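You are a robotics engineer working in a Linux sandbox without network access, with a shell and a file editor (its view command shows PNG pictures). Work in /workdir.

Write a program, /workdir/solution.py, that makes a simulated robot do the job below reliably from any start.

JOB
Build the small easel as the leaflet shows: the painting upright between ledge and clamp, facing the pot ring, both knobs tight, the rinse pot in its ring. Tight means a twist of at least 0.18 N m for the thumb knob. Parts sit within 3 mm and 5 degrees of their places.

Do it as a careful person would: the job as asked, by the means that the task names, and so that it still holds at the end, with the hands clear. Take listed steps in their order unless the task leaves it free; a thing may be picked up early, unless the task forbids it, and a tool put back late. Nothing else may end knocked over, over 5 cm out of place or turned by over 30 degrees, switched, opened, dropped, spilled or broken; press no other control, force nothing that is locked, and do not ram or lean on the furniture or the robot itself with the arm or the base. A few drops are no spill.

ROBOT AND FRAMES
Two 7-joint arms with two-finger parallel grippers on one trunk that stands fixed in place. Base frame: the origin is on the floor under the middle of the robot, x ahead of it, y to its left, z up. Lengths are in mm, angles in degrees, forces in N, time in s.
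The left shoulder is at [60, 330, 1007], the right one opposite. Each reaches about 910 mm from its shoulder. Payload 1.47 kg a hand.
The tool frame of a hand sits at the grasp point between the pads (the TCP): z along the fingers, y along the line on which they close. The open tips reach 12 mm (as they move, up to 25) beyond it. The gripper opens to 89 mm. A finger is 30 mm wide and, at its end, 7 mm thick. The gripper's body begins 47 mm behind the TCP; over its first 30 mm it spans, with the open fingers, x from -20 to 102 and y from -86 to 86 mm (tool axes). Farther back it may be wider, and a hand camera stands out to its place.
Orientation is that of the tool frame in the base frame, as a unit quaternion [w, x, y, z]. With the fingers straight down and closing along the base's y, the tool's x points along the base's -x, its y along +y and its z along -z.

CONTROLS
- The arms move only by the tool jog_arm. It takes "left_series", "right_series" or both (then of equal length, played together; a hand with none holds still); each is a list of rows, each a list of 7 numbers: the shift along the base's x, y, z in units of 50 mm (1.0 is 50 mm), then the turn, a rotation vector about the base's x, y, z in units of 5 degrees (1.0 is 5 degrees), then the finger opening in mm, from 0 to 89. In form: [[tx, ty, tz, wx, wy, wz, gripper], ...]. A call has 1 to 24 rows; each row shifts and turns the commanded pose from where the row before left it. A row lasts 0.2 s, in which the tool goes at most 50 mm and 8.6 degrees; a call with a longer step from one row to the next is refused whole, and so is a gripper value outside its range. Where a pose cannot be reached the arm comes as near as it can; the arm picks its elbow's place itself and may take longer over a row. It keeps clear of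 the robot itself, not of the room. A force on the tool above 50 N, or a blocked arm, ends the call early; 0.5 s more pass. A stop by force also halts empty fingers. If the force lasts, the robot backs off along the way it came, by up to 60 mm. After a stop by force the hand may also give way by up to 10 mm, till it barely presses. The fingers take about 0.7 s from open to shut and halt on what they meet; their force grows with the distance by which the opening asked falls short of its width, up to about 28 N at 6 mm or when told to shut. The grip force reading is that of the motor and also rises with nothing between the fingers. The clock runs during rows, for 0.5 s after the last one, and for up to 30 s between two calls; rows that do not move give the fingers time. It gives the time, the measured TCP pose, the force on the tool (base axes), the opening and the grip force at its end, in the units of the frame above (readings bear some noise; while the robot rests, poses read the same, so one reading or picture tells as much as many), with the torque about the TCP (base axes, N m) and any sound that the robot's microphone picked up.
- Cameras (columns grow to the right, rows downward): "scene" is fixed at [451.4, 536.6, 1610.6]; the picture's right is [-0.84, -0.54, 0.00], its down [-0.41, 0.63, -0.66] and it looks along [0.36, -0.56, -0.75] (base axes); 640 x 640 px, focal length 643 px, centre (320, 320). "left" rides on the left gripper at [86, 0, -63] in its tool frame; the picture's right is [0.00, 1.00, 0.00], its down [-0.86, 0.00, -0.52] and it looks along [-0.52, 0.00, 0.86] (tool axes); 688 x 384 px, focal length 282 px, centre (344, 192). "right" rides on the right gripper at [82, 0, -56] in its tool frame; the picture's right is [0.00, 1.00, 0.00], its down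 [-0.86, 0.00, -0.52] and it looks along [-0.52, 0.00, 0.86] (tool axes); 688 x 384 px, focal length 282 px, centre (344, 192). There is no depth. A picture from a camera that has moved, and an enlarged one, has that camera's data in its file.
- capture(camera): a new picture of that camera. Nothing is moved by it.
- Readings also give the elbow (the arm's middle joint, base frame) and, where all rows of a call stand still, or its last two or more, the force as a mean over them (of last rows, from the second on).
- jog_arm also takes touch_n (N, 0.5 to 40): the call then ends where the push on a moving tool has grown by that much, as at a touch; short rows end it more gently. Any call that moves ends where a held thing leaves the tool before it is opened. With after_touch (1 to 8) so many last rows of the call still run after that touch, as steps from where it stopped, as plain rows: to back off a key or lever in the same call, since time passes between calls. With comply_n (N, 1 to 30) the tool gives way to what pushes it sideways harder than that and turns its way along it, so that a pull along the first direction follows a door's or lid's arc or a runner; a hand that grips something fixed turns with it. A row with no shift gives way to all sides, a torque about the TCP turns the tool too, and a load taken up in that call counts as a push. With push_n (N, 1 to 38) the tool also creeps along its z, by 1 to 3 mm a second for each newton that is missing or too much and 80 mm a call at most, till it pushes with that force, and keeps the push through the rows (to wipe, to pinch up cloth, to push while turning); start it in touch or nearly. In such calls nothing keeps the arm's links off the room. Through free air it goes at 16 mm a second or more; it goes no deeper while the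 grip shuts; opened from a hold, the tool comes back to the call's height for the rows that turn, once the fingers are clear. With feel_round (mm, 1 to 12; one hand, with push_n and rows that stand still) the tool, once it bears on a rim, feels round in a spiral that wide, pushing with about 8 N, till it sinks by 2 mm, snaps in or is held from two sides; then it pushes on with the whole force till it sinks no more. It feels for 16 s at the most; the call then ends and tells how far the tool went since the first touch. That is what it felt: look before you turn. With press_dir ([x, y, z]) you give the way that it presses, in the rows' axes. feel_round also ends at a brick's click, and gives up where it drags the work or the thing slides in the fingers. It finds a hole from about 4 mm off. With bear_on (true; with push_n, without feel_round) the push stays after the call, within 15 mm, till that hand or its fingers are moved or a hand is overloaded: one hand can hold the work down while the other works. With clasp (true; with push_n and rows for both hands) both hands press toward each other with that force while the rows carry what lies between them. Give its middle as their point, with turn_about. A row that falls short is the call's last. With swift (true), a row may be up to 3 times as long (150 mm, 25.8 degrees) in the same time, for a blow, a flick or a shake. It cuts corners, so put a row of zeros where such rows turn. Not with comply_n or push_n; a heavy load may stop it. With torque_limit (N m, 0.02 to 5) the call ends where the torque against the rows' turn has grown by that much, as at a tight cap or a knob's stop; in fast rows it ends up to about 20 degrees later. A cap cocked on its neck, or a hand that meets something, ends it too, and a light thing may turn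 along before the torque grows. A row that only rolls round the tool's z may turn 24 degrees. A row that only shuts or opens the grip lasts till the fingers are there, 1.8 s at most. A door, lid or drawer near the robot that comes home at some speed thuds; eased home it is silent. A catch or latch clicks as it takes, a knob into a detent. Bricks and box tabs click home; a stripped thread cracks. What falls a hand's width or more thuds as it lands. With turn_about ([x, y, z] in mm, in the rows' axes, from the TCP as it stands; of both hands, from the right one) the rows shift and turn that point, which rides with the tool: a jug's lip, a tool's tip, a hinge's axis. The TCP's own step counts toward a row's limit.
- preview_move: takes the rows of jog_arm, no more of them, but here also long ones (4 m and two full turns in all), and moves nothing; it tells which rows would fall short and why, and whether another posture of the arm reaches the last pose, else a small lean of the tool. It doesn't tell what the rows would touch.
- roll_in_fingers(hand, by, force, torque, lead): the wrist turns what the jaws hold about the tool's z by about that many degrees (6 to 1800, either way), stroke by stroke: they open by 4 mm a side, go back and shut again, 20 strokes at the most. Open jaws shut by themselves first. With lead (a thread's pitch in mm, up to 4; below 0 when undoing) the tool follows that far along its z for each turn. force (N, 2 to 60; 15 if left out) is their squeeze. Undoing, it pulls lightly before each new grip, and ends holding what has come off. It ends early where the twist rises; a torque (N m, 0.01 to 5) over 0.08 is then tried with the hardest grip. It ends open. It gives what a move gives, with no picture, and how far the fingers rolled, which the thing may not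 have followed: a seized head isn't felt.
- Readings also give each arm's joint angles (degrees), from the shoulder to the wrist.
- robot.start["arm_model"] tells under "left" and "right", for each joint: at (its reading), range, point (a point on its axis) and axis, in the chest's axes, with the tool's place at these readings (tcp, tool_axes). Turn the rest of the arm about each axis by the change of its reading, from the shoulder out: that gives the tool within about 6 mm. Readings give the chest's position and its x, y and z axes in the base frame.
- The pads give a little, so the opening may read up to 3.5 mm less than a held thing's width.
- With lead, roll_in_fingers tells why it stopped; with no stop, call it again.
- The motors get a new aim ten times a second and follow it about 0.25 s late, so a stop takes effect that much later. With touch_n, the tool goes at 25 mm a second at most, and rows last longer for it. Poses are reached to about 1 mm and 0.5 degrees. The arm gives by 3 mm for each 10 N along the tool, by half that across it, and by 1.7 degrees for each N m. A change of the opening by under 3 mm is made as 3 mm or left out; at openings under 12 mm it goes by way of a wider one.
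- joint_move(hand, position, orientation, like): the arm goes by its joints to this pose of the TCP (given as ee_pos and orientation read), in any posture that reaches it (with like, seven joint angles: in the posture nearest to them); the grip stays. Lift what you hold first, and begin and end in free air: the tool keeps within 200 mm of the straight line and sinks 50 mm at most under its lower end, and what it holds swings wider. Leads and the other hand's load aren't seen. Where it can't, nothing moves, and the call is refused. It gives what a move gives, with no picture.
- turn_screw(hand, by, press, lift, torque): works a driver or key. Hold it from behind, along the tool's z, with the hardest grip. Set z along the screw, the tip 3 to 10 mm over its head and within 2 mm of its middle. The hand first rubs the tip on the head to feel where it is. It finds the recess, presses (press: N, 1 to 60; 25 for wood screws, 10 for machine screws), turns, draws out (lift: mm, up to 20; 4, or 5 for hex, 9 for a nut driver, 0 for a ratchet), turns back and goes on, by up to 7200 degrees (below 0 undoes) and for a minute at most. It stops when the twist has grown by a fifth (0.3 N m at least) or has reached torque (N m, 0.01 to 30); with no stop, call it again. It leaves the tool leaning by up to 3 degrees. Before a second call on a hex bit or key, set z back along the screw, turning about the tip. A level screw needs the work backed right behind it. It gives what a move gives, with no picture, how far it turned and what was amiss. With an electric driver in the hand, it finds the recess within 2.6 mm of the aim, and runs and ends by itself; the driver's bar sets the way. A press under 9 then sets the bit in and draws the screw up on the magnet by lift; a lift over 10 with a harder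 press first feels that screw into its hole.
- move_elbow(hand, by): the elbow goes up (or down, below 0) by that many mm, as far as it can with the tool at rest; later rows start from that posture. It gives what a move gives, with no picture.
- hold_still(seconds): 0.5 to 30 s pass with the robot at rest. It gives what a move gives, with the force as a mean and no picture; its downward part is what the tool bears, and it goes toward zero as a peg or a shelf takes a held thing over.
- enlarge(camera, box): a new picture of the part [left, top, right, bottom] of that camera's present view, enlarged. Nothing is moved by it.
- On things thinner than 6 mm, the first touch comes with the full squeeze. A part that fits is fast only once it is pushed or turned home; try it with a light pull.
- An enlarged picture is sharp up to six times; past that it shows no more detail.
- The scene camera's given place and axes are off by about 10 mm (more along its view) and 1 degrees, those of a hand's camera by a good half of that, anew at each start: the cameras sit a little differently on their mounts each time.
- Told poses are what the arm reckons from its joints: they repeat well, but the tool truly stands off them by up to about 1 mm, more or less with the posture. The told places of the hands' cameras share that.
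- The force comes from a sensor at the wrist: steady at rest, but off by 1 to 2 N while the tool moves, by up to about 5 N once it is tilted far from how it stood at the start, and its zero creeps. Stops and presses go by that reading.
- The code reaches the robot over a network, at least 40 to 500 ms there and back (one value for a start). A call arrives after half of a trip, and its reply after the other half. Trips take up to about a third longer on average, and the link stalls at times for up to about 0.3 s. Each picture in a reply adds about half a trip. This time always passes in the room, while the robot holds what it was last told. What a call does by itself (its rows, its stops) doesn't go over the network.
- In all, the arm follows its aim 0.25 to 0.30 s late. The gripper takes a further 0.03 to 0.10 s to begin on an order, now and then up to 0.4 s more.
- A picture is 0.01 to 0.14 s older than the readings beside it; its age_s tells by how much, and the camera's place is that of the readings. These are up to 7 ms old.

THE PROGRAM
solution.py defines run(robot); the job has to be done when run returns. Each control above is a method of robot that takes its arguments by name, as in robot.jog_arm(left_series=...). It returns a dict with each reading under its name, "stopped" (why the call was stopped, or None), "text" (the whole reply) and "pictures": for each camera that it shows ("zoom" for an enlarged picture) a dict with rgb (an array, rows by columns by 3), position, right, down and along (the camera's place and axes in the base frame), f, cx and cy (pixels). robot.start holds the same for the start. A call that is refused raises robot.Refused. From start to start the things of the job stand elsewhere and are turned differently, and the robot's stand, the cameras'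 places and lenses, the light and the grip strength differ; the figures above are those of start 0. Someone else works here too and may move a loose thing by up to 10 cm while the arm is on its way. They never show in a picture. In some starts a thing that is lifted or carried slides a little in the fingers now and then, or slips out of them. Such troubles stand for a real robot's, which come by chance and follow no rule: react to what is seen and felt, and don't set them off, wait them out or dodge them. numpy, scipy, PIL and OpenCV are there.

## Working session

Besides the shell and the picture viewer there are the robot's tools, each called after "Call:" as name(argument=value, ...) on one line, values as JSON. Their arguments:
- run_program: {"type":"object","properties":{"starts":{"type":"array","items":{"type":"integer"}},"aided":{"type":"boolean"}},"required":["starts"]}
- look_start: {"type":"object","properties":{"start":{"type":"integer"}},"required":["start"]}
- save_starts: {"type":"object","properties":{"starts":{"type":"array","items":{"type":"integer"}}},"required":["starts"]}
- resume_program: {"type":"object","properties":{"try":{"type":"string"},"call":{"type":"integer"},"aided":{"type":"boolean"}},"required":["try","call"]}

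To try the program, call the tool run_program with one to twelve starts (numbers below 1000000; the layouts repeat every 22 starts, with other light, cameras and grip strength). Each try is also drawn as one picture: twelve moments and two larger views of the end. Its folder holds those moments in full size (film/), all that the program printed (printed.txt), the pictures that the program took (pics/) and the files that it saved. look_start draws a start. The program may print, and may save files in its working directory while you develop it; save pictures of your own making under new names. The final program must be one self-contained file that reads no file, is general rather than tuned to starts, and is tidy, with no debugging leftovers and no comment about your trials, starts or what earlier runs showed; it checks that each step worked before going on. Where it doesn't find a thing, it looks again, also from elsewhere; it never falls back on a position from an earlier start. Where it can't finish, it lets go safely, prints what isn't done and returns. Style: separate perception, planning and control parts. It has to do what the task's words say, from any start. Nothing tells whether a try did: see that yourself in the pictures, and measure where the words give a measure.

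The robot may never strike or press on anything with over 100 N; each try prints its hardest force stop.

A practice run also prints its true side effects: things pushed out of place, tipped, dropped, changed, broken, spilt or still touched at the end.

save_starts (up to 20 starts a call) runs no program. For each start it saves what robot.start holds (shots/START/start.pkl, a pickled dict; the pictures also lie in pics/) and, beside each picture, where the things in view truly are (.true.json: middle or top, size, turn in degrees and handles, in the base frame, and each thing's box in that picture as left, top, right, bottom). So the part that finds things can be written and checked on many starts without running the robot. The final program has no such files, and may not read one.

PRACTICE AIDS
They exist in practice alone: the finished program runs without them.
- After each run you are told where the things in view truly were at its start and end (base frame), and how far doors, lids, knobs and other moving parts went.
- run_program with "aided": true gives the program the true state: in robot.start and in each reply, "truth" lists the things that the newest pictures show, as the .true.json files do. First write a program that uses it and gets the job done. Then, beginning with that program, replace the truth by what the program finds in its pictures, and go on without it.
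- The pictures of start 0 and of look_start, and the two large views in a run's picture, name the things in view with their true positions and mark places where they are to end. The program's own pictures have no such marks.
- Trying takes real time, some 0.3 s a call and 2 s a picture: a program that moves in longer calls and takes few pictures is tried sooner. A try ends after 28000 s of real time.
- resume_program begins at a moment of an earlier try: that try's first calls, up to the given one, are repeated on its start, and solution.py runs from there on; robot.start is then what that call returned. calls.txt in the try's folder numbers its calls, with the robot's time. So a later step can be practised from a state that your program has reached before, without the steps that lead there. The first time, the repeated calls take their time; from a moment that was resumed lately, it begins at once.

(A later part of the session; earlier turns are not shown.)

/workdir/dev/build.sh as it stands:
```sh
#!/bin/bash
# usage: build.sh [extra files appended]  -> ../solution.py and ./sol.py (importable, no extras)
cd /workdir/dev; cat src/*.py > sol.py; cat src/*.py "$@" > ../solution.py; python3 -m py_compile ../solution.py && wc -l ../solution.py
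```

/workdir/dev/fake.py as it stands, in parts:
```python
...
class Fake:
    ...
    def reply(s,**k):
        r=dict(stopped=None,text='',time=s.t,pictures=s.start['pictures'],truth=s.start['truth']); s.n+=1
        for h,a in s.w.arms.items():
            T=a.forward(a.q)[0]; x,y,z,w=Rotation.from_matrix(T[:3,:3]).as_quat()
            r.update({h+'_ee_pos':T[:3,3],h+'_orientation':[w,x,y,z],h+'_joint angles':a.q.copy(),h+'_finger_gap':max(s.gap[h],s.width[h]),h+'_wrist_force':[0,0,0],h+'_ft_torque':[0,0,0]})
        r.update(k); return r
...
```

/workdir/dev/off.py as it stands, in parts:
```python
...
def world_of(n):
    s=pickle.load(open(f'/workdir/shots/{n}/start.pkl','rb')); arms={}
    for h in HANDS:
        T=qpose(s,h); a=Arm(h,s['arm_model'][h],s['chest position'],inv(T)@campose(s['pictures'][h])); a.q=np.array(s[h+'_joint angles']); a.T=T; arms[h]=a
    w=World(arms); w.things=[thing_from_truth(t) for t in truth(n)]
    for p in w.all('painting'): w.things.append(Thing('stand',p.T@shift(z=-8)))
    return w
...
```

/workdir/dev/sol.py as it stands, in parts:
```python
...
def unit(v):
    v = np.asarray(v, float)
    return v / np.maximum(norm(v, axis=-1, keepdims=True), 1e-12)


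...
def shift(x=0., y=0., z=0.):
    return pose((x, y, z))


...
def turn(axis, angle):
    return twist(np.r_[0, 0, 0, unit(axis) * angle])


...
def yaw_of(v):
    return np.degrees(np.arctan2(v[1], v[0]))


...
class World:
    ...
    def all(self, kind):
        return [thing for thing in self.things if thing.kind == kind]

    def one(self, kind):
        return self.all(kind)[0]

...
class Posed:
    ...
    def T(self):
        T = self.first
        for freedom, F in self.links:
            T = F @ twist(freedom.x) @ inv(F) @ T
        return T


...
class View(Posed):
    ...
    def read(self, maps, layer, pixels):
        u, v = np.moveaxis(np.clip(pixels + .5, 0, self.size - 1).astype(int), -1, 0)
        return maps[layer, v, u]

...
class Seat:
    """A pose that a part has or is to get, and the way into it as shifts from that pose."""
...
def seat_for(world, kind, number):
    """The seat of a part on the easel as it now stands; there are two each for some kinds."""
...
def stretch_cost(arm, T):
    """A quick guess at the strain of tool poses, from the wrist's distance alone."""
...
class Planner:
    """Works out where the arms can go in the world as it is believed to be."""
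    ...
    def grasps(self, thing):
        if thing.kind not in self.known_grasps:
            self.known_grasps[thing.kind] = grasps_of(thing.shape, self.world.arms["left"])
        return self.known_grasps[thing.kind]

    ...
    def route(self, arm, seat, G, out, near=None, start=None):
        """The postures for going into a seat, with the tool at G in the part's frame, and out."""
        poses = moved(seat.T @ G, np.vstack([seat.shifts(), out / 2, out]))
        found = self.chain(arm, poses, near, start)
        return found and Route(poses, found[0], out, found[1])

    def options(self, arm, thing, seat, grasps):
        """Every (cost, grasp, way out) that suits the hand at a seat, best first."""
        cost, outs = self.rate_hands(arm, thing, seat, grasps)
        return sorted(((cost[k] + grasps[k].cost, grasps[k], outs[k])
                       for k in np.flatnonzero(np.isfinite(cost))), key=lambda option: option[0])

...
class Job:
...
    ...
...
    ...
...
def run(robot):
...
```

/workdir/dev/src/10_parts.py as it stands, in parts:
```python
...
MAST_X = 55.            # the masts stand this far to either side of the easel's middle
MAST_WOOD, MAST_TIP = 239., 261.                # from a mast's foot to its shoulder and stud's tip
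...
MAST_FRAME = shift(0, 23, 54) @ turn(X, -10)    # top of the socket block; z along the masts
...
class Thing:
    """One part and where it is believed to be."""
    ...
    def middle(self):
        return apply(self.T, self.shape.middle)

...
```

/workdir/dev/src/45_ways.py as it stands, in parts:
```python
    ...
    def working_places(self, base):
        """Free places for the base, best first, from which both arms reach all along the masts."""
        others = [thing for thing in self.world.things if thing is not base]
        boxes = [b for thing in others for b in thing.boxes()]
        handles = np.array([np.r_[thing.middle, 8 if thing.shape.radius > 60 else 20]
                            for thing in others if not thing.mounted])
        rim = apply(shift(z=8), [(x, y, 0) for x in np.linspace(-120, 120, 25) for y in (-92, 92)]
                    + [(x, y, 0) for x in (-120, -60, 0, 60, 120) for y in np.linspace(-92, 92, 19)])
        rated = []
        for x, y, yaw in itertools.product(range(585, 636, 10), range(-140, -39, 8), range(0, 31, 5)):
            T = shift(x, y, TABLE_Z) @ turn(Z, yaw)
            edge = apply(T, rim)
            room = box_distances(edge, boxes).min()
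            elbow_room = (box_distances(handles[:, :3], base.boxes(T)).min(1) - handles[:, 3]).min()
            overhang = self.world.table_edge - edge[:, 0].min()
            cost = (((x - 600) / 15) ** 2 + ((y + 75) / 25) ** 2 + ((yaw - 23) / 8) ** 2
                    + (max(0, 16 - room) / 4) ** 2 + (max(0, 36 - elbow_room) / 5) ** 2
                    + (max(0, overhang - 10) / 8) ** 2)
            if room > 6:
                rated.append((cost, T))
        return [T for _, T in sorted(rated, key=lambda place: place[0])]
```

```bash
                moves.append(move._replace(pick=hook[0], hook=hook[1], cost=cost))
        return min(moves, key=lambda move: move.cost, default=None)

    def next_move(self, things, seat):
        """The best move that brings one of the things into the seat, or else nearer to that."""
        for plan in (self.direct_move, self.tilting_move, self.relay):
            moves = [plan(thing, seat) for thing in things
                     if plan != self.tilting_move or thing.kind == "painting"]
            if any(moves):
                return min(filter(None, moves), key=lambda move: move.cost)
        raise Trouble(f"the {things[0].kind} cannot be reached")
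'''
s=s.replace('''        rests = shape.rests[:1] if apart(pose(R=thing.T[:3, :3]), shape.rests[0])[1] < 0 else shape.rests
''','''        upright = thing.T[2, :3] @ shape.rests[0][2, :3] > .95 or thing.kind == "painting"
        rests = shape.rests[:1] if upright else shape.rests
''')
open('src/40_planning.py','w').write(s)
# ---- ways
sub('src/45_ways.py','''    def way(self, arm, goal):
        """Postures that lead from where the arm is to the goal by free straight moves."""
''','''    def way(self, arm, goal, refused=()):
        """Postures that lead from where the arm is to the goal by free straight moves.

        Moves like the `refused` pairs of postures are left out.
        """
''')
sub('src/45_ways.py','''            checked = np.eye(len(q), dtype=bool)
''','''            for a, b in refused:
                weights[np.ix_(np.abs(q - a).max(1) < 12, np.abs(q - b).max(1) < 12)] = np.inf
            checked = np.eye(len(q), dtype=bool)
''')
sub('src/45_ways.py','''        raise Trouble(f"no free way for the {arm.name} arm")''','''        return None''')
sub('src/45_ways.py','''        if arm.held:    # should it slip''','''        if arm.held and arm.held.kind == "pot" and (T @ arm.in_hand)[:, 2, 2].min() < .85 < arm.held.T[2, 2]:
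            return np.inf
        if arm.held:    # should it slip''')
s=open('src/45_ways.py').read()
i=s.index('    def posture_at'); j=s.index('    def route_balls'); s=s[:i]+s[j:]
i=s.index('    def working_places')
s=s[:i]+'''    def watching(self, move):
        """The posture in which the other arm best sees a move's end and is out of its way; or None."""
        arm, seat = move.arm, move.seat
        target, T = entry_of(move.thing, seat), move.place.poses[0]
        hand = np.vstack([carried(T, arm.hand_balls(move.grasp.width)),
                          arm.link_balls(move.place.postures[0])])
        boxes = self.world.solids(without=[move.thing])
        points = target + np.array(list(itertools.product((-25, 0, 25), repeat=3)))
        own = unit(apply(T @ arm.lens, (0, 0, 0)) - target)

        def worth(C):
            v = unit(C[:3, 3] - target)
            return (4 * (1 - hidden(points, C[:3, 3], boxes, hand).mean())
                    + 1.5 * norm(np.cross(v, own)) - 1.5 * abs(v[2] - .45))
        avoid = np.vstack([self.route_balls(arm, move.place), arm.balls()]
                          + ([self.route_balls(arm, move.pick)] if move.pick else []))
        return self.lookout(self.world.arms[OTHER[arm.name]], target, worth, (280, 350), avoid)

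'''+s[i:]
open('src/45_ways.py','w').write(s)
sub('src/40_planning.py','''def spread(points, spacing):''','''def entry_of(thing, seat):
    """The point to look at when a part is about to go into its seat."""
    middle = apply(seat.T, thing.shape.middle) + seat.way[-1]
    return middle - seat.up * dict(mast=130, painting=50).get(thing.kind, 15)


def spread(points, spacing):''')
s=open('src/50_control.py').read()
i=s.index('    def go(self'); j=s.index('    def rows(self')
s=s[:i]+'''    def go(self, arm, goal, room=None):
        """Moves an arm through free air to a posture; the other arm makes way where it must.

        `room` is balls that cover what the arm needs there.
        """
        other = self.world.arms[OTHER[arm.name]]
        if room is None:
            room = np.vstack([arm.link_balls(goal), carried(arm.forward(goal)[0], arm.load_balls())])
        if gap_between(other.balls(), room) < 25:
            self.travel(other, REST)
        if not (self.travel(arm, goal) or self.travel(other, REST) and self.travel(arm, goal)):
            raise Trouble(f"no free way for the {arm.name} arm")

    def travel(self, arm, goal):
        """Follows a free way to a posture; tells whether there was one."""
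        refused = []
        for _ in range(6):
            way = [] if np.abs(goal - arm.q).max() < 1 else self.planner.way(arm, goal, refused)
            if way is None:
                break
            if all(self.swing(arm, q, refused) for q in way):
                return True
        return False

    def swing(self, arm, q, refused):
        """Moves straight in the joints; tells whether the arm got there, and notes a refusal."""
        T = arm.forward(q)[0]
        x, y, z, w = Rotation.from_matrix(T[:3, :3]).as_quat()
        try:
            reply = self.call("joint_move", hand=arm.name, position=T[:3, 3].tolist(),
                              orientation=[w, x, y, z], like=q.tolist())
        except Refusal:
            refused.append((arm.q, q))
            return False
        if reply["stopped"]:
            raise Trouble(f"the {arm.name} arm was stopped: {reply['stopped']}")
        return np.abs(arm.q - q).max() < 15

'''+s[j:]
s=s.replace('''            raise Trouble(f"{name} refused: {refusal}") from None
        self.note(reply)
        return reply
''','''            raise Refusal(f"{name} refused: {refusal}") from None
        self.note(reply)
        for arm in self.world.arms.values():
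            if arm.held and arm.gap < arm.held_gap - 4:
                raise Trouble(f"the {arm.held.kind} slipped out of the {arm.name} hand")
        return reply
''')
s=s.replace('''def tool_pose(reply''','''REST = np.array([-10, -20, 0, 125, 0, 50, 0.])      # a posture above and short of the table


class Refusal(Trouble):
    """The robot would not take an order."""


def tool_pose(reply''')
s+='''
    def close_on(self, arm, thing, grasp):
        """Shuts the fingers on a part; they centre and square it. Tells whether they hold it."""
        off = step_between(np.eye(4), inv(thing.T @ grasp.T) @ arm.T) * [1, 0, 1, 0, 1, 0]
        self.grip(arm, 0)
        if not -(9 if thing.kind == "painting" else 3.5) < arm.gap - grasp.width < 3:
            return False
        arm.held, arm.held_gap, arm.in_hand = thing, arm.gap, inv(grasp.T @ twist(off))
        thing.T, thing.place = arm.T @ arm.in_hand, None
        return True

    def release(self, arm, gap):
        arm.held = None
        self.grip(arm, gap)
'''
open('src/50_control.py','w').write(s)
sub('src/20_robot.py','''        self.held, self.in_hand = None, None    # a thing and its pose in the tool frame
''','''        self.held = self.in_hand = self.held_gap = None     # a thing, its pose in the tool frame
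''')
E
cat > src/60_eyes.py <<'E'


# ======================================================================================
# Looking: takes the pictures and keeps the world's things where they show them
# ======================================================================================
TABLE_AREA = (490, -640), (1000, 480)


class Eyes:
    """Knows from where to look, and what to make of the views."""

    def __init__(self, control):
        self.control, self.world, self.planner = control, control.world, control.planner
        self.first_pictures = control.robot.start["pictures"]
        self.used = {hand: [] for hand in HANDS}    # camera poses that were looked from

    def whole(self, camera, picture=None):
        picture = picture or self.control.call("capture", camera=camera)["pictures"][camera]
        view = View(picture, camera, self.world)
        colour = view.measure_table()
        if colour is not None:
            view.table_colour = self.world.table_colours[camera] = colour
        return view

    def close_up(self, camera, point, size):
        """An enlarged view round a point, about `size` mm high."""
        picture, arm = self.first_pictures[camera], self.world.arms.get(camera)
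        C = arm.T @ arm.lens if arm else camera_pose(picture) @ self.world.lens_errors[camera]
        local, full = apply(inv(C), point), np.array(np.shape(picture["rgb"])[1::-1])
        share = size * picture["f"] / max(local[2], 1) / full[1]
        if share > .9:
            return self.whole(camera)
        half = full / 2 * max(share, 1 / 6)
        middle = np.clip(local[:2] / local[2] * picture["f"] + full / 2, half, full - half)
        corners = np.r_[middle - half, middle + half].round().astype(int).tolist()
        reply = self.control.call("enlarge", camera=camera, box=corners)
        return View(reply["pictures"]["zoom"], camera, self.world)

    def look_down(self, hand, target, distances):
        """Views of a spot on the table, from a side not yet looked from: one, or none."""
        arm, target = self.world.arms[hand], np.r_[target[:2], TABLE_Z]
        boxes, balls = self.world.solids(), self.world.arms[OTHER[hand]].balls()
        points = grid(target - 60, target + 61, 30, TABLE_Z + 20)

        def worth(C):
            novelty = min([apart(C, E)[1] + apart(C, E)[0] / 8 for E in self.used[hand][-4:]] + [60])
            return (novelty / 20 - 4 * abs(unit(C[:3, 3] - target)[2] - .88)
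                    - 4 * hidden(points, C[:3, 3], boxes, balls).mean())
        q = self.planner.lookout(arm, target, worth, distances, balls, (45, 60, 75))
        if q is None or not self.control.travel(arm, q):
            return []
        self.used[hand].append(arm.T @ arm.lens)
        return [self.whole(hand)]

    def look_round(self):
        """Views of the table's middle and views of its two halves."""
        middle, halves, scene = [], [], self.whole("scene")
        spots = dict(left=[(680, 230), (620, 180)], right=[(740, -400), (660, -380)])
        halves += self.look_down("right", spots["right"][0], (380, 440))
        for hand, spot in (("left", spots["left"][0]), ("right", spots["right"][1])):
            for distance in (300, 370, 330):
                middle += self.look_down(hand, (690, -100), (distance,))
            halves += self.look_down(hand, spot, (380, 440))
        halves += self.look_down("left", spots["left"][1], (380, 440))
        return middle, [scene] + halves

    def survey(self):
        """Finds how the cameras sit and where everything lies."""
        world = self.world
        at_start = [self.whole(camera, picture) for camera, picture in self.first_pictures.items()]
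        for arm in world.arms.values():
            self.control.grip(arm, 15)
        for _ in range(3):
            middle, views = self.look_round()
            base = calibrate(world, [view for view in middle + views[:1] if view.table_colour is not None])
            if base:
                break
        else:
            raise Trouble("the base is not to be seen")
        for view in at_start + views:
            view.first = view.told @ world.lens_errors[view.camera]
        world.things, base.place = [base], 0
        world.table_edge = find_table_edge([view for view in at_start + views + middle
                                            if view.table_colour is not None])
        views += middle[::3]
        world.things += search(views, ["leaflet"], grid((780, -100), (1200, 400), 16), world.things)
        self.add_missing(views, grid(*TABLE_AREA))
        parts = [thing for thing in world.things if thing.kind not in ("leaflet", "stand")]
        fit_lenses(world, list({id(view): view for view in views + middle}.values()),
                   [on_table(thing, 3, 3) for thing in parts], (2, 1.5, 1, 1))
        self.find_missing()
        world.unseen = []

    def add_missing(self, views, spots, rests=1):
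        """Searches the views for the parts that are not yet found."""
        on_plate = box_distances(spots + Z * 5, self.world.one("base").boxes()[:1])[:, 0] < 0
        spots = spots + np.outer(on_plate, Z * PLATE)
        for kinds in self.world.missing():
            for thing in search(views, kinds, spots, self.world.things, rests):
                self.world.things.append(thing)
                if thing.kind == "painting" and not self.world.all("stand"):
                    self.world.things.append(Thing("stand", thing.T @ shift(z=-STAND_FOOT)))

    def find_missing(self, near=None):
        """Looks again, from new sides, for the parts that are not found: first near a given point."""
        if near is not None and self.world.missing():
            near = np.clip(near[:2], np.add(TABLE_AREA[0], 60), (820, 330))
            views = [view for hand in HANDS for view in self.look_down(hand, near, (330, 420, 520))]
            views.append(self.close_up("scene", np.r_[near, TABLE_Z], 500))
            self.add_missing(views, grid(np.maximum(near - 200, TABLE_AREA[0]), near + 200), 4)
        for x in (620, 780):
            if self.world.missing():
                views = []
                for hand, y in (("left", 260), ("right", -420), ("left", 20), ("right", -200)):
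                    views += self.look_down(hand, (x, y), (380, 460))
                views.append(self.whole("scene"))
                self.add_missing(views, grid(*TABLE_AREA))
                self.add_missing(views, grid(*TABLE_AREA, 12), 4)

    def relocate(self, thing, views, radius):
        """Sets a standing thing to its best match within the radius; tells whether there is one."""
        known = self.world.standing(without=[thing] + self.world.all("stand") * (thing.kind == "painting"))
        if thing.kind == "base":
            known = [other for other in known if not other.mounted]
        screens = [b for other in known for b in solids_of(other.shape, other.T)]
        screens += self.world.solids(without=self.world.standing())
        options = [judge(views, on_table(thing, 4, 4), screens)]
        if radius:
            middle = thing.middle
            spots = grid(middle - radius, middle + radius + 1, 6 if radius < 60 else 9)
            options += finds(views, thing.kind, spots, known, most=3)
        best = max(options, key=lambda find: find.weight + .03 * (find is options[0]))
        if best.quality < FOUND:
            return False
        T = min((best.thing.T @ S for S in thing.shape.same), key=lambda T: apart(T, thing.T)[1])
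        if thing.kind in ("knob", "pot"):
            T = frame(T[:3, 3], thing.T[:3, 1], T[:3, 2])
        change = T @ inv(thing.T)
        for other in self.world.things:
            if (other is thing or thing.kind == "base" and other.mounted or thing.kind == "painting"
                    and other.kind == "stand" and norm(other.middle - thing.middle) < 80):
                other.T = change @ other.T
        return True

    def refresh(self, views, without=()):
        """Checks that the things in view still stand where they did, and follows those that do not."""
        for thing in self.world.standing(without):
            if thing.kind == "base" or not (thing.mounted or thing.kind in ("stand", "leaflet")):
                find = judge(views, on_table(thing, 3, 3), self.world.solids(without=[thing]))
                if find.share > .35 and find.quality < .3:
                    self.relocate(thing, views, 130)

    def before_pick(self, arm, thing):
        """Finds exactly where the part under a hand lies."""
        views = [self.whole(arm.name), self.whole("scene")]
        self.refresh(views, without=[thing])
        if not (self.relocate(thing, views, 30) or self.relocate(thing, views, 130)):
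            if thing.kind != "base":
                self.world.things.remove(thing)
            raise Trouble(f"the {thing.kind} is not where it was")

    def views_of(self, point, size, arm):
        """Views of a point by the easel: from the working arm, the other arm and the scene camera."""
        base = self.world.one("base")
        span = norm(point - base.middle) + 260
        return [self.whole(arm.name), self.close_up(OTHER[arm.name], point, size),
                self.close_up("scene", (point + base.middle) / 2, span)]

    def easel_models(self, doubtful=None):
        """Models of the mounted parts; they slide together, and each has its play."""
        slide = Freedom(3, 3, .8, .1, .1, 1), pose(self.world.one("base").middle)
        models = []
        for thing in self.world.things:
            if thing.kind == "base":
                models.insert(0, Model(thing, slide))
            elif thing.mounted:
                if thing.kind == "mast":
                    play = Freedom(0, 0, 0, .4, .4, 1), thing.T @ shift(z=17)
                elif thing is doubtful:
                    play = Freedom(3, 3, 3, 4, 4, 4), pose(thing.middle)
                else:
                    play = Freedom(.7, .7, .4, 1, 1, 1.5), pose(thing.middle)
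                models.append(Model(thing, play, slide))
        return models

    def fit_easel(self, views, extra=(), doubtful=None):
        """Fits the easel, and further models, to the views; gives the models with the base first."""
        screens = self.world.solids(without=[thing for thing in self.world.things if thing.mounted]
                                    + [model.thing for model in extra])
        for _ in range(2):
            for view in views[1:]:
                view.links = [(Freedom(.6, .6, .6, .06, .06, .06), view.first)]
            models = self.easel_models(doubtful) + list(extra)
            fit(views, models, screens)
            base = models[0]
            if base.support > .45 or base.seen < 40:
                return models
            if not self.relocate(base.thing, views, 130):
                break
        raise Trouble("the easel is not where it was")

    def slid_in_hand(self, arm, views, shape):
        """The pose that best suits a held part which may have slid between the pads."""
        screens = self.world.solids(without=[arm.held])
        samples = [some(shape.edges[in_sight(view, shape, arm.held.T, screens)], 160) for view in views]
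        poses, scores = climb(lambda poses, slack: edge_match(views, samples, poses, slack),
                              np.repeat(arm.held.T[None], 8, 0), arm.T[:3, :3],
                              apply(inv(arm.in_hand), (0, 0, 15)), (7, 0, 7, 0, 9, 0), 5, 40)
        return poses[scores.argmax()]

    def before_placing(self, arm, point):
        """Finds exactly how a hand holds its part, and how the easel stands to it."""
        thing = arm.held
        shape = SQUEEZED_PAINTING if thing.kind == "painting" else thing.shape
        views = self.views_of(point, 170 if shape.radius < 60 or thing.kind == "mast" else 260, arm)
        fits = []
        for T in (thing.T, self.slid_in_hand(arm, views, shape)):
            model = Model(thing, (Freedom(3, .4, 3, .6, 3, .6), arm.T))
            model.first, model.shape = T, shape
            fits.append(self.fit_easel(views, [model]))
        models = fits[fits[1][-1].support > fits[0][-1].support + .03]
        for model in models[:-1]:
            model.thing.T = model.T
        if models[-1].support < FOUND and models[-1].seen > 25:
            raise Trouble(f"the {thing.kind} is not seen in the hand")
        thing.T, arm.in_hand = models[-1].T, inv(arm.T) @ models[-1].T

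    def after_placing(self, arm, thing):
        """Finds how a part sits on the easel; tells whether it is seen there."""
        views = self.views_of(thing.middle, max(120, 2.4 * thing.shape.radius), arm)
        models = self.fit_easel(views, doubtful=thing)
        own = next(model for model in models if model.thing is thing)
        if own.support < FOUND and own.seen > 25:
            return False
        for model in models:
            model.thing.T = model.T
        return True
E
cat > src/70_job.py <<'E'


# ======================================================================================
# The job
# ======================================================================================
STEPS = [("mast", 0), ("mast", 1), ("spacer", 0), ("spacer", 1), ("ledge", 0), ("painting", 0),
         ("clamp", 0), ("rail", 0), ("knob", 0), ("knob", 1), ("pot", 0)]
KNOB_TORQUE = .24       # N m
ATTEMPTS = 8


class Job:
    """Builds the easel step by step, checks each step, and tries again where one goes wrong."""

    def __init__(self, robot):
        self.control = Control(robot)
        self.world, self.planner = self.control.world, self.control.planner
        self.eyes = Eyes(self.control)

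    def pick(self, move):
        """Takes up a part from the table."""
        arm, thing, control = move.arm, move.thing, self.control
        control.go(arm, move.pick.postures[0], self.planner.route_balls(arm, move.pick))
        control.grip(arm, move.hook or move.grasp.width + OPEN_TO_PICK)
        planned = thing.T
        self.eyes.before_pick(arm, thing)
        if max(apart(planned @ move.grasp.T, thing.T @ move.grasp.T)) > 9:
            raise Trouble(f"the {thing.kind} lies elsewhere")
        above, *down, grasp, _, lifted = thing.T @ inv(planned) @ move.pick.poses
        if move.hook:
            control.glide(arm, *down[:3], touch_n=8)
            control.glide(arm, *down[3:], grasp, pace=4)
            thing.T = grasp @ inv(move.grasp.T)
        else:
            control.glide(arm, down[0], pace=12, touch_n=8) or control.glide(arm, grasp, touch_n=8)
        if apart(arm.T, grasp)[0] > 4 or not control.close_on(arm, thing, move.grasp):
            control.grip(arm, move.hook or move.grasp.width + OPEN_TO_PICK)
            control.glide(arm, above, pace=8)
            raise Trouble(f"the {thing.kind} could not be gripped")
        return lifted

    def lower(self, arm, seat, touch=6.):
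        """Lowers a held part toward its seat till it touches; gives how high above it that is."""
        self.control.glide(arm, moved(seat.T @ inv(arm.in_hand), -8 * seat.up), touch_n=touch)
        middle = arm.held.shape.middle
        return (apply(arm.held.T, middle) - apply(seat.T, middle)) @ seat.up

    def withdraw(self, move):
        """Opens the hand and takes it away from a seat."""
        arm, opening = move.arm, OPEN_TO_PICK if move.seat.on_table else OPEN_TO_LEAVE
        self.control.release(arm, move.grasp.width + opening)
        self.control.glide(arm, moved(arm.T, move.place.out), pace=12)

    def put_down(self, move):
        """Sets a held part on the table."""
        arm = move.arm
        self.control.go(arm, move.place.postures[0], self.planner.route_balls(arm, move.place))
        self.control.glide(arm, moved(move.seat.T @ inv(arm.in_hand), Z * 30), pace=10)
        self.lower(arm, move.seat)
        self.withdraw(move)
        move.thing.T = move.seat.T

    def place_base(self):
        """Sets the base where both arms reach all along the masts."""
        base = self.world.one("base")
        for T in self.planner.working_places(base)[:40:8]:
            move = self.planner.direct_move(base, Seat(T))
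            if move:
                break
        tow = None if move else self.planner.towing(base)
        move = move or tow
        if not move:
            raise Trouble("the base cannot be reached")
        lifted = self.pick(move)
        if tow:
            self.control.glide(move.arm, move.place.poses[-3], pace=5)
            self.withdraw(move)
        else:
            self.control.glide(move.arm, lifted, pace=8)
            self.put_down(move)
        base.T = shift(*base.T[:2, 3], TABLE_Z) @ turn(Z, yaw_of(base.T[:, 0]))
        base.place = 0
        views = [self.eyes.whole(move.arm.name), self.eyes.whole("scene")]
        if not (self.eyes.relocate(base, views, 30) or self.eyes.relocate(base, views, 130)):
            raise Trouble("the base is not where it was set down")
        return not tow and max(apart(base.T, move.seat.T)) < 12

    def insert(self, move, seat_now):
        """Lines a held part up with its seat, which may have shifted, and lowers it home."""
        arm, thing, control = move.arm, move.thing, self.control
        rest = MAST_TIP - HEIGHTS["knob"] if thing.kind == "knob" else 0     # a knob stops on its stud
        for attempt in range(4):
            for _ in range(3):
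                self.eyes.before_placing(arm, entry_of(thing, seat_now()))
                seat = seat_now()
                goal = seat.T @ inv(arm.in_hand)
                change = apart(arm.T, moved(goal, seat.way[0]))
                if max(change) > 25:
                    raise Trouble(f"the {thing.kind} is far from where it should be")
                control.glide(arm, moved(goal, seat.way[0]), pace=6)
                if max(change) < 3.5:
                    break
            control.glide(arm, moved(goal, seat.way[-1]), pace=6)
            height = self.lower(arm, seat)
            if height > rest + 3 and attempt:
                control.rows(arm, [np.zeros(7)] * 8, push_n=8, feel_round=4, press_dir=(-seat.up).tolist())
                height = self.lower(arm, seat, 10)
            if height < rest + 3:
                return
            control.glide(arm, moved(arm.T, seat.up * 4), *[moved(goal, v) for v in seat.way[::-1]], pace=8)
        raise Trouble(f"the {thing.kind} does not go into its place")

    def finish_seating(self, arm):
        """What some parts need once they are down."""
        thing = arm.held
        if thing.kind == "clamp":   # with its holes' front walls on the masts it cannot tip back
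            self.control.glide(arm, moved(arm.T, thing.T[:3, 1] * 1.8), pace=1)
        if thing.kind == "knob":
            arm.held = None
            for _ in range(4):
                if self.control.call("roll_in_fingers", hand=arm.name, by=1080, lead=1,
                                     torque=KNOB_TORQUE)["stopped"]:
                    return
            raise Trouble("the knob does not tighten")

    def misfit(self, thing):
        """How far a mounted part is from its seat, as a share of what is allowed."""
        seat, middle = seat_for(self.world, thing.kind, thing.place), pose(thing.shape.middle)
        off = step_between(np.eye(4), inv(seat.T @ middle) @ thing.T @ middle)
        if thing.kind in ("knob", "pot"):
            off[5] = 0
        return max(norm(off[:3]) / (5 if thing.kind == "mast" else 3), norm(off[3:]) / 5)

    def mount(self, kind, number):
        """Brings a part into its seat, or nearer to that; tells whether it is there."""
        world, control = self.world, self.control
        holding = [arm for arm in world.arms.values() if arm.held]
        seat = seat_for(world, kind, number)
        loose = [thing for thing in world.all(kind) if not thing.mounted]
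        if not loose:
            raise Trouble(f"no {kind} is to be seen")
        move = self.planner.next_move(loose, seat)
        arm, thing = move.arm, move.thing
        if move.seat.on_table:
            control.glide(arm, self.pick(move), pace=10)
            self.put_down(move)
            return False
        S = inv(seat.T) @ move.seat.T
        lookout = self.planner.watching(move)
        control.go(world.arms[OTHER[arm.name]], REST if lookout is None else lookout)
        control.glide(arm, self.pick(move), pace=10)
        control.go(arm, move.place.postures[0], self.planner.route_balls(arm, move.place))
        self.insert(move, lambda: seat_for(world, kind, number).turned(S))
        for _ in range(3):
            self.finish_seating(arm)
            self.withdraw(move)
            thing.T, thing.place = seat_for(world, kind, number).T, number
            if not self.eyes.after_placing(arm, thing):
                world.things.remove(thing)
                raise Trouble(f"the {kind} is not seen in its place")
            if self.misfit(thing) < .8:
                break
            thing.T = thing.T @ S
            control.glide(arm, thing.T @ move.grasp.T, pace=8, touch_n=8)
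            if not control.close_on(arm, thing, move.grasp):
                raise Trouble(f"the {kind} could not be gripped again")
            seat = seat_for(world, kind, number).turned(S)
            control.glide(arm, moved(seat.T @ inv(arm.in_hand), seat.up * 4), pace=3, touch_n=10)
            self.lower(arm, seat)
        return True

    def recover(self):
        """After a trouble: frees the hands and finds the parts that were lost."""
        near = None
        for arm in self.world.arms.values():
            thing = arm.held
            if thing and arm.gap < arm.held_gap - 4:
                arm.held, near = None, thing.middle
                self.world.things.remove(thing)
            elif thing:
                move = self.planner.putting_down(arm)
                if move:
                    self.put_down(move)
        self.eyes.find_missing(near)

    def persist(self, step, *arguments):
        """Repeats a step till it is done; tells whether it was."""
        troubled = False
        for _ in range(ATTEMPTS):
            try:
                if troubled:
                    self.recover()
                troubled = False
                if step(*arguments):
                    return True
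            except Trouble as trouble:
                print("Trouble:", trouble)
                troubled = True
        return False

    def run(self):
        self.eyes.survey()
        left = list(STEPS)
        if self.persist(self.place_base):
            while left and self.persist(self.mount, *left[0]):
                left.pop(0)
        for arm in self.world.arms.values():
            self.control.go(arm, REST)
        print("Not done: " + ", ".join(kind for kind, _ in left) if left else "The easel is built.")


def run(robot):
    Job(robot).run()
E
./build.sh
```

```text
2131 ../solution.py
```

```bash
cd /workdir/dev; df -h /workdir | tail -1; ls ../runs/012_start6/pics | head -8; head -c 600 ../runs/012_start6/calls.txt; cat > f2.py <<'E'
# job logic on the kinematic fake, vision stubbed
import sys; from fake import *
import traceback
class Eyes0:
    def __init__(s,c,n): s.world=c.world; s.n=n
    def survey(s):
        s.world.things=world_of(s.n).things+[Thing('leaflet',shift(865,200,740)@turn(Z,-90))]; s.world.unseen=[]; s.world.one('base').place=0
    def __getattr__(s,k): return lambda *a,**kw: True
def main(n):
    f=Fake(n); f.roll_in_fingers=lambda **k: f.reply(stopped='torque'); j=Job(f); j.eyes=Eyes0(j.control,n); out=[]
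    co=j.control.close_on; rel=j.control.release
    def close_on(arm,thing,grasp): f.width[arm.name]=grasp.width; return co(arm,thing,grasp)
    def release(arm,gap): f.width[arm.name]=0; return rel(arm,gap)
    j.control.close_on=close_on; j.control.release=release
    pk=j.pick
    def pick(m):
        out.append('%s%s%s:%s%.0f'%(m.thing.kind[:3],'>' if m.seat.on_table else '','^%.0f'%np.degrees(np.arccos(unit(m.pick.poses[-1][:3,3]-m.pick.poses[-3][:3,3])[2])) if m.hook else '',m.arm.name[0],m.cost)); return pk(m)
    j.pick=pick; t=time.time()
    try: j.run()
    except Exception: print(traceback.format_exc()[-900:])
    print(n,*out,'calls',f.n,'sim %.0f real %.0f'%(f.t,time.time()-t),flush=True)
for n in map(int,sys.argv[1:]): main(n)
E
export OMP_NUM_THREADS=1 OPENBLAS_NUM_THREADS=1; (timeout 500 python3 f2.py 6 1 > /tmp/o1 2>&1 &  timeout 500 python3 f2.py 0 2 > /tmp/o2 2>&1; wait); cat /tmp/o1 /tmp/o2
```

```text
/dev/vda        252G  2.0G   80G   3% /
136_right.json
136_right.png
141_right.json
141_right.png
150_right.json
150_right.png
151_scene.json
151_scene.png
1 6.6 s joint_move
2 7.8 s jog_arm
3 8.1 s capture
4 11.2 s jog_arm
5 13.0 s jog_arm
6 15.0 s jog_arm
7 17.8 s joint_move
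8 19.5 s jog_arm
9 21.5 s jog_arm
10 23.0 s jog_arm
11 24.4 s jog_arm
12 24.6 s capture
13 27.1 s joint_move
14 28.1 s joint_move
15 29.4 s jog_arm
16 29.6 s capture
17 32.7 s jog_arm
18 34.2 s jog_arm
19 36.2 s jog_arm
20 39.4 s joint_move
21 41.8 s joint_move
22 44.2 s joint_move
23 45.8 s jog_arm
24 46.1 s capture
25 46.5 s enlarge
26 46.9 s enlarge
27 50.0 s jog_arm
28 52.5 s jog_arm
29 54.1 s jog_arm
30 55.9 s jog_arm
31 56.2 s capture
32 60.1 s joint_move
33 62.6 s joThe easel is built.
6 bas>:r2 mas:r2 mas:l5 spa:l2 spa:l2 led:l5 pai:r6 cla:r1 rai:r2 kno:l2 kno:l5 pot:r6 calls 186 sim 317 real 18
The easel is built.
0 bas>:l4 mas:r2 mas:l3 spa:l2 spa:l2 led:l5 pai^30:r8 cla:r1 rai:r2 kno:l3 kno:l1 pot>:l1 pot:r1 calls 200 sim 339 real 33
The easel is built.
2 bas>:l2 mas:r2 mas:l3 spa:l2 spa:l2 led:l5 pai^18:r6 cla:r1 rai:r2 kno:l3 kno:l1 pot:r6 calls 186 sim 322 real 26
```

```bash
cd /workdir/dev; export OMP_NUM_THREADS=1 OPENBLAS_NUM_THREADS=1; cat > /tmp/ft.py <<'E'
import faulthandler,sys; faulthandler.dump_traceback_later(45,exit=True); sys.argv=['f2','1']; sys.path.insert(0,'/workdir/dev'); exec(open('/workdir/dev/f2.py').read())
E
python3 /tmp/ft.py 2>&1 | tail -20
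```

```text
Timeout (0:00:45)!
Thread 0x00007f9d460a9780 (most recent call first):
  File "/workdir/dev/sol.py", line 103 in box_distances
  File "/workdir/dev/sol.py", line 157 in clearance
  File "/workdir/dev/sol.py", line 1230 in rate_hands
  File "/workdir/dev/sol.py", line 1283 in direct_move
  File "/workdir/dev/sol.py", line 1334 in relay
  File "/workdir/dev/sol.py", line 1394 in next_move
  File "/workdir/dev/sol.py", line 2060 in mount
  File "/workdir/dev/sol.py", line 2112 in persist
  File "/workdir/dev/sol.py", line 2123 in run
  File "<string>", line 19 in main
  File "<string>", line 22 in <module>
  File "/tmp/ft.py", line 1 in <module>
```

```bash
cd /workdir/dev; export OMP_NUM_THREADS=1 OPENBLAS_NUM_THREADS=1; python3 - <<'E'
s=open('f2.py').read()
s=s.replace("    j.pick=pick;","""    rl=j.planner.relay
    def relay(thing,seat):
        t=time.time(); m=rl(thing,seat); out.append('[relay %s %.0fs]'%(thing.kind,time.time()-t))
        if not m:
            P=j.planner; print('NO RELAY',n,thing.kind,thing.middle,j.world.one('base').T[:2,3],yaw_of(j.world.one('base').T[:,0]),{a.name:(len(P.options(a,thing,Seat(thing.T),P.grasps(thing))),len(P.options(a,thing,seat,P.grasps(thing)))) for a in j.world.arms.values()}); raise KeyError
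        return m
    j.planner.relay=relay
    j.pick=pick;""").replace("except Exception: print(","except KeyError: pass\n    except Exception: print(")
open('f2.py','w').write(s)
E
(timeout 560 python3 f2.py 1 3 4 5 7 8 9 10 11 > /tmp/o1 2>&1 &  timeout 560 python3 f2.py 12 13 14 15 16 17 18 19 > /tmp/o2 2>&1; wait); grep -hv "easel is built" /tmp/o1 /tmp/o2
```

```text
NO RELAY 1 knob [568. 134. 749.] [ 615. -100.] 15.000000000000002 {'left': (387, 0), 'right': (257, 0)}
1 bas>:r1 mas:r2 mas:l3 spa:l2 spa:r2 led:l5 pai^14:r4 cla:r1 rai:r2 [relay knob 207s] calls 138 sim 247 real 227
3 bas>:r2 mas:l2 mas:r2 spa:l2 spa:l2 led:l5 pai^14:r4 cla:r1 rai:r2 kno:l3 kno:l1 [relay pot 6s] pot>:l1 pot:r1 calls 198 sim 338 real 36
NO RELAY 4 knob [645. 227. 749.] [ 605. -100.] 15.000000000000002 {'left': (366, 2), 'right': (53, 0)}
4 bas>:r1 mas:r2 mas:l3 spa:l2 spa:l2 led:l5 pai^26:r7 cla:r1 rai:r2 [relay knob 168s] calls 138 sim 244 real 186
5 bas>:r1 mas:r2 mas:l3 spa:l2 spa:l2 led:l5 pai^10:r4 cla:r1 rai:r2 kno:l3 kno:l1 [relay pot 7s] pot>:l1 pot:r2 calls 198 sim 336 real 40
7 bas>:r1 mas:r2 mas:l3 spa:l2 spa:l2 led:l5 pai^22:r5 cla:r1 rai:r2 kno:l3 kno:l1 [relay pot 6s] pot>:l1 pot:r1 calls 199 sim 337 real 33
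Trouble: no free way for the right arm
Trouble: no free way for the right arm
12 bas>:r3 bas>:r1 mas:r2 mas:l3 spa:l2 spa:r2 led:l5 pai:r6 cla:r1 rai:r2 kno:l3 kno:l1 [relay pot 6s] pot>:l1 pot:r2 pot:r1 pot:r2 calls 233 sim 393 real 74
13 bas>:l2 mas:r2 mas:l3 spa:l2 spa:r2 led:l5 pai:r6 cla:r1 rai:r2 kno:l3 [relay knob 2s] kno>:l2 kno:l2 pot:r7 calls 198 sim 342 real 23
14 bas>:r3 bas>:r2 mas:r2 mas:r4 spa:l2 spa:l2 led:l5 pai^22:r6 cla:r1 rai:r2 kno:l2 kno:l1 pot:r6 calls 194 sim 329 real 22
15 bas>:r1 mas:r2 mas:l3 spa:l2 spa:r2 led:l5 pai:r6 cla:r1 rai:r2 kno:l3 kno:l1 pot:r5 calls 185 sim 314 real 27
16 bas>:r2 mas:r2 mas:l3 spa:l2 spa:r2 led:l5 pai^26:r7 cla:r1 rai:r2 kno:l3 kno:l1 pot:r5 calls 187 sim 322 real 24
NO RELAY 17 knob [688. 232. 749.] [ 605. -100.] 15.000000000000002 {'left': (345, 2), 'right': (17, 0)}
17 bas>:l3 mas:r2 mas:l3 spa:l2 spa:r2 led:l5 pai^22:r6 cla:r1 rai:r2 [relay knob 149s] calls 136 sim 242 real 167
18 bas>:r3 mas:r2 mas:l3 spa:l2 spa:r2 led:l5 pai^26:r7 cla:r1 rai:r2 kno:l2 kno:l1 [relay pot 7s] pot>:l1 pot:r1 calls 200 sim 342 real 40
NO RELAY 19 knob [670. 222. 749.] [ 605. -100.] 15.000000000000002 {'left': (354, 2), 'right': (35, 0)}
19 bas>:r1 mas:r2 mas:l3 spa:l2 spa:l2 led:l5 pai:r10 cla:r1 rai:r2 [relay knob 156s] calls 133 sim 236 real 175
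```

```bash
cd /workdir/dev; export OMP_NUM_THREADS=1 OPENBLAS_NUM_THREADS=1; cat > p3.py <<'E'
from off import *
import sys
for n in (1,4,17):
    W=world_of(n); print(n,[a.shoulder for a in W.arms.values()],[t.middle[:2] for t in W.all('mast')],[(round(yaw_of(t.T[:,2]))) for t in W.all('mast')])
print(np.array([[*world_of(n).arms['left'].shoulder] for n in range(20)]).T)
W=world_of(4); W.unseen=[]; P=Planner(W); base=W.one('base'); W.things=[base]
def knobcost(T):
    base.T=T; W.things=[base]
    for k in (0,1):
        m=Thing('mast',seat_for(W,'mast',k).T); m.place=k; W.things.append(m)
    kn=Thing('knob',np.eye(4)); seat=seat_for(W,'knob',0); best=99
    gs=[g for g in P.grasps(kn) if g.T[2,2]<-.999]
    for a in W.arms.values():
        for c,g,out in P.options(a,kn,seat,gs)[:40:4]:
            r=P.route(a,seat,g.T,out)
            if r: best=min(best,r.cost+c)
    return best
for yaw in (5,15,25,35):
    print('yaw',yaw)
    for y in (-60,-75,-90,-105,-120): print(y,np.array([knobcost(shift(x,y,740)@turn(Z,yaw)) for x in (565,575,585,595,605,615)]))
E
python3 p3.py
```

```text
1 [array([  60.1,  330. , 1006.9]), array([  60.1, -330. , 1006.9])] [array([685.,  58.]), array([ 748., -259.])] [-2, 2]
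4 [array([  60. ,  330. , 1007.1]), array([  60. , -330. , 1007.1])] [array([670.,  60.]), array([ 702., -277.])] [2, -3]
17 [array([  60.1,  329.9, 1007. ]), array([  60.1, -330.1, 1007. ])] [array([688.,  62.]), array([ 640., -284.])] [-5, -9]
[[  60.    60.1   59.9   60.1   60.    60.1   60.1   60.    59.9   60.    60.1   59.9   60.1   59.9   60.    59.8   60.1   60.1   59.9   60.1]
 [ 329.8  330.   330.1  330.   330.   330.   329.8  330.   330.1  330.1  329.9  329.9  330.   329.9  330.   329.9  330.   329.9  330.   330. ]
 [1006.9 1006.9 1007.  1007.1 1007.1 1007.  1006.9 1007.1 1007.  1007.  1006.9 1006.8 1007.  1007.  1007.  1006.9 1007.  1007.  1007.2 1006.9]]
yaw 5
-60 [ 1.3  1.6  2.1  2.8 99.  99. ]
-75 [ 1.5  1.9  2.5 99.  99.  99. ]
-90 [ 1.8  2.4 99.  99.  99.  99. ]
-105 [ 2.2  3.  99.  99.  99.  99. ]
-120 [ 2.9 99.  99.  99.  99.  99. ]
yaw 15
-60 [1.2 1.2 1.2 1.4 1.7 2.3]
-75 [1.2 1.2 1.3 1.6 2.1 2.9]
-90 [ 1.2  1.3  1.5  2.   2.6 99. ]
-105 [ 1.2  1.5  1.9  2.5 99.  99. ]
-120 [ 1.4  1.8  2.4  3.2 99.  99. ]
yaw 25
-60 [1.2 1.1 1.1 1.2 1.2 1.3]
-75 [1.1 1.2 1.2 1.2 1.2 1.4]
-90 [1.2 1.2 1.2 1.2 1.4 1.7]
-105 [1.1 1.2 1.2 1.3 1.6 2.2]
-120 [1.2 1.2 1.3 1.6 2.1 2.7]
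yaw 35
-60 [1.1 1.2 1.2 1.2 1.1 1.1]
-75 [1.2 1.2 1.1 1.1 1.1 1.2]
-90 [1.1 1.1 1.2 1.2 1.2 1.2]
-105 [1.2 1.2 1.1 1.2 1.2 1.3]
-120 [1.1 1.1 1.2 1.2 1.2 1.5]
```

```bash
cd /workdir/dev; export OMP_NUM_THREADS=1 OPENBLAS_NUM_THREADS=1; python3 - <<'E'
def sub(path,a,b,cnt=1):
    s=open(path).read(); assert a in s,(path,a); open(path,'w').write(s.replace(a,b,cnt))
sub('src/45_ways.py','''        if arm.held and arm.held.kind == "pot" and (T @ arm.in_hand)[:, 2, 2].min() < .85 < arm.held.T[2, 2]:
            return np.inf
''','''        if arm.held and arm.held.kind == "pot":
            cost += 800 * max(0, .9 - (T @ arm.in_hand)[:, 2, 2].min())
''')
sub('src/45_ways.py','''range(585, 636, 10), range(-140, -39, 8), range(0, 31, 5)):''','''range(575, 636, 10), range(-140, -39, 6), range(0, 31, 5)):''')
sub('src/45_ways.py','''            cost = (((x - 600) / 15) ** 2''','''            far_knob = T @ MAST_FRAME @ shift(MAST_X, 4, MAST_TIP + 25) @ turn(X, 179)
            cost = (3 * min(stretch_cost(arm, far_knob) for arm in self.world.arms.values())
                    + ((x - 600) / 15) ** 2''')
sub('src/45_ways.py','''(max(0, overhang - 10) / 8) ** 2)
            if room > 6:''','''(max(0, overhang - 10) / 12) ** 2)
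            if room > 6 and np.isfinite(cost):''')
s=open('f2.py').read()
s=s.replace("print(n,*out,","print(n,j.world.one('base').T[:2,3],round(yaw_of(j.world.one('base').T[:,0])),*out,")
open('f2.py','w').write(s)
E
./build.sh; (timeout 560 python3 f2.py 1 3 4 5 7 8 9 10 11 0 > /tmp/o1 2>&1 &  timeout 560 python3 f2.py 12 13 14 15 16 17 18 19 2 6 > /tmp/o2 2>&1; wait); grep -hv "easel is built" /tmp/o1 /tmp/o2
```

```text
2133 ../solution.py
1 [ 605. -116.] 30 bas>:r1 mas:l2 mas:r2 spa:l2 spa:r2 led:l5 pai^14:r4 cla:r1 rai:r2 kno:l2 [relay knob 3s] kno>:l2 kno:l2 pot:r4 calls 199 sim 341 real 35
Trouble: no free way for the right arm
3 [ 605. -104.] 25 bas>:r2 mas:l2 mas:r2 spa:l2 spa:l2 led:l5 pai^14:r4 cla:r1 rai:r2 kno:l2 kno:l1 [relay pot 6s] pot>:l1 pot:r1 pot:r1 calls 214 sim 365 real 57
4 [ 605. -104.] 20 bas>:r1 mas:r2 mas:l3 spa:l2 spa:l2 led:l5 pai^26:r7 cla:r1 rai:r2 kno:l3 kno:l3 pot:r4 calls 188 sim 318 real 22
Trouble: no free way for the right arm
5 [605. -92.] 30 bas>:r1 mas:l2 mas:r2 spa:l2 spa:l2 led:l5 pai^10:r4 cla:r1 rai:r2 kno:l1 kno:l1 [relay pot 6s] pot>:l1 pot:r1 pot:r1 calls 213 sim 362 real 52
Trouble: no free way for the right arm
Trouble: no free way for the right arm
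7 [605. -86.] 20 bas>:r1 mas:r2 mas:l3 spa:l2 spa:l2 led:l5 pai^22:r5 cla:r1 rai:r2 kno:l2 kno:l1 [relay pot 5s] pot>:l1 pot:r1 pot:r1 pot:r2 calls 226 sim 379 real 61
Trouble: no free way for the right arm
Trouble: no free way for the right arm
8 [605. -92.] 25 bas>:l2 mas:l2 mas:r2 spa:l2 spa:l2 led:l5 pai:r10 cla:r1 rai:r2 kno:l2 kno:l1 [relay pot 5s] pot>:l1 pot:r1 pot:r1 calls 213 sim 362 real 64
9 [605. -98.] 30 bas>:l1 mas:l2 mas:r2 spa:l2 spa:l2 led:l5 pai^14:r4 cla:r1 rai:r2 kno:l1 kno:l1 pot:r5 calls 187 sim 326 real 29
10 [605. -86.] 20 bas>:r1 mas:r2 mas:l3 spa:l2 spa:l2 led:l5 pai:r6 cla:r1 rai:r2 kno:l2 kno:l1 pot:r6 calls 184 sim 311 real 14
11 [605. -86.] 25 bas>:l3 mas:r2 mas:l5 spa:l2 spa:r2 led:l6 pai^30:r8 cla:r1 rai:r2 kno:l2 kno:l1 [relay pot 7s] pot>:l1 pot:r1 calls 200 sim 349 real 38
0 [605. -74.] 25 bas>:l4 mas:r2 mas:l4 spa:l2 spa:l3 led:l5 pai^30:r8 cla:r1 rai:r2 kno:l1 kno:l1 [relay pot 6s] pot>:l1 pot:r1 calls 196 sim 339 real 32
Trouble: no free way for the right arm
12 [605. -86.] 25 bas>:r3 bas>:r1 mas:l2 mas:r2 spa:l2 spa:r2 led:l5 pai:r7 cla:r1 rai:r2 kno:l2 kno:l1 [relay pot 8s] pot>:l1 pot:r1 pot:r1 calls 222 sim 379 real 64
Trouble: no free way for the right arm
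Trouble: no free way for the right arm
13 [595. -98.] 25 bas>:r2 mas:r2 mas:l3 spa:l2 spa:l2 led:l5 pai:r8 cla:r1 rai:r2 kno:l2 [relay knob 1s] kno>:l2 kno:l2 [relay pot 5s] pot>:l1 pot:r1 pot:r1 pot:r2 calls 239 sim 405 real 63
14 [605. -98.] 25 bas>:r3 bas>:r2 mas:l2 mas:r2 spa:l2 spa:l2 led:l5 pai^22:r6 cla:r1 rai:r2 kno:l2 kno:l1 pot:r6 calls 197 sim 335 real 31
15 [605. -92.] 20 bas>:r1 mas:r2 mas:l3 spa:l2 spa:r2 led:l5 pai:r6 cla:r1 rai:r2 kno:l2 kno:l1 pot:r5 calls 182 sim 313 real 19
16 [605. -80.] 25 bas>:r1 mas:l2 mas:r2 spa:l2 spa:r2 led:l5 pai^26:r7 cla:r1 rai:r2 kno:l2 kno:l1 pot:r5 calls 188 sim 325 real 19
17 [ 605. -110.] 25 bas>:l3 mas:l2 mas:r2 spa:l2 spa:r2 led:l5 pai^22:r6 cla:r1 rai:r2 kno:l2 kno:l1 [relay pot 6s] pot>:l1 pot:r1 calls 203 sim 349 real 37
18 [605. -80.] 25 bas>:r2 mas:l2 mas:r2 spa:l2 spa:r2 led:l5 pai^26:r7 cla:r1 rai:r2 kno:l1 kno:l1 [relay pot 5s] pot>:l1 pot:r1 calls 201 sim 346 real 34
Trouble: no free way for the right arm
Trouble: no free way for the right arm
19 [ 605. -104.] 30 bas>:r1 mas:l2 mas:r2 spa:l2 spa:r2 led:l5 pai:r12 cla:r1 rai:r2 kno:l2 kno:l1 [relay pot 6s] pot>:l1 pot:r1 pot:r1 pot:r1 calls 226 sim 387 real 65
2 [ 605. -104.] 30 bas>:l2 mas:l2 mas:r2 spa:l2 spa:l2 led:l5 pai^18:r5 cla:r1 rai:r2 kno:l2 kno:l1 pot:r5 calls 188 sim 325 real 20
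6 [605. -92.] 25 bas>:r2 mas:r2 mas:l5 spa:l2 spa:l2 led:l5 pai:r7 cla:r1 rai:r2 kno:l2 kno:l5 pot:r6 calls 192 sim 331 real 22
```

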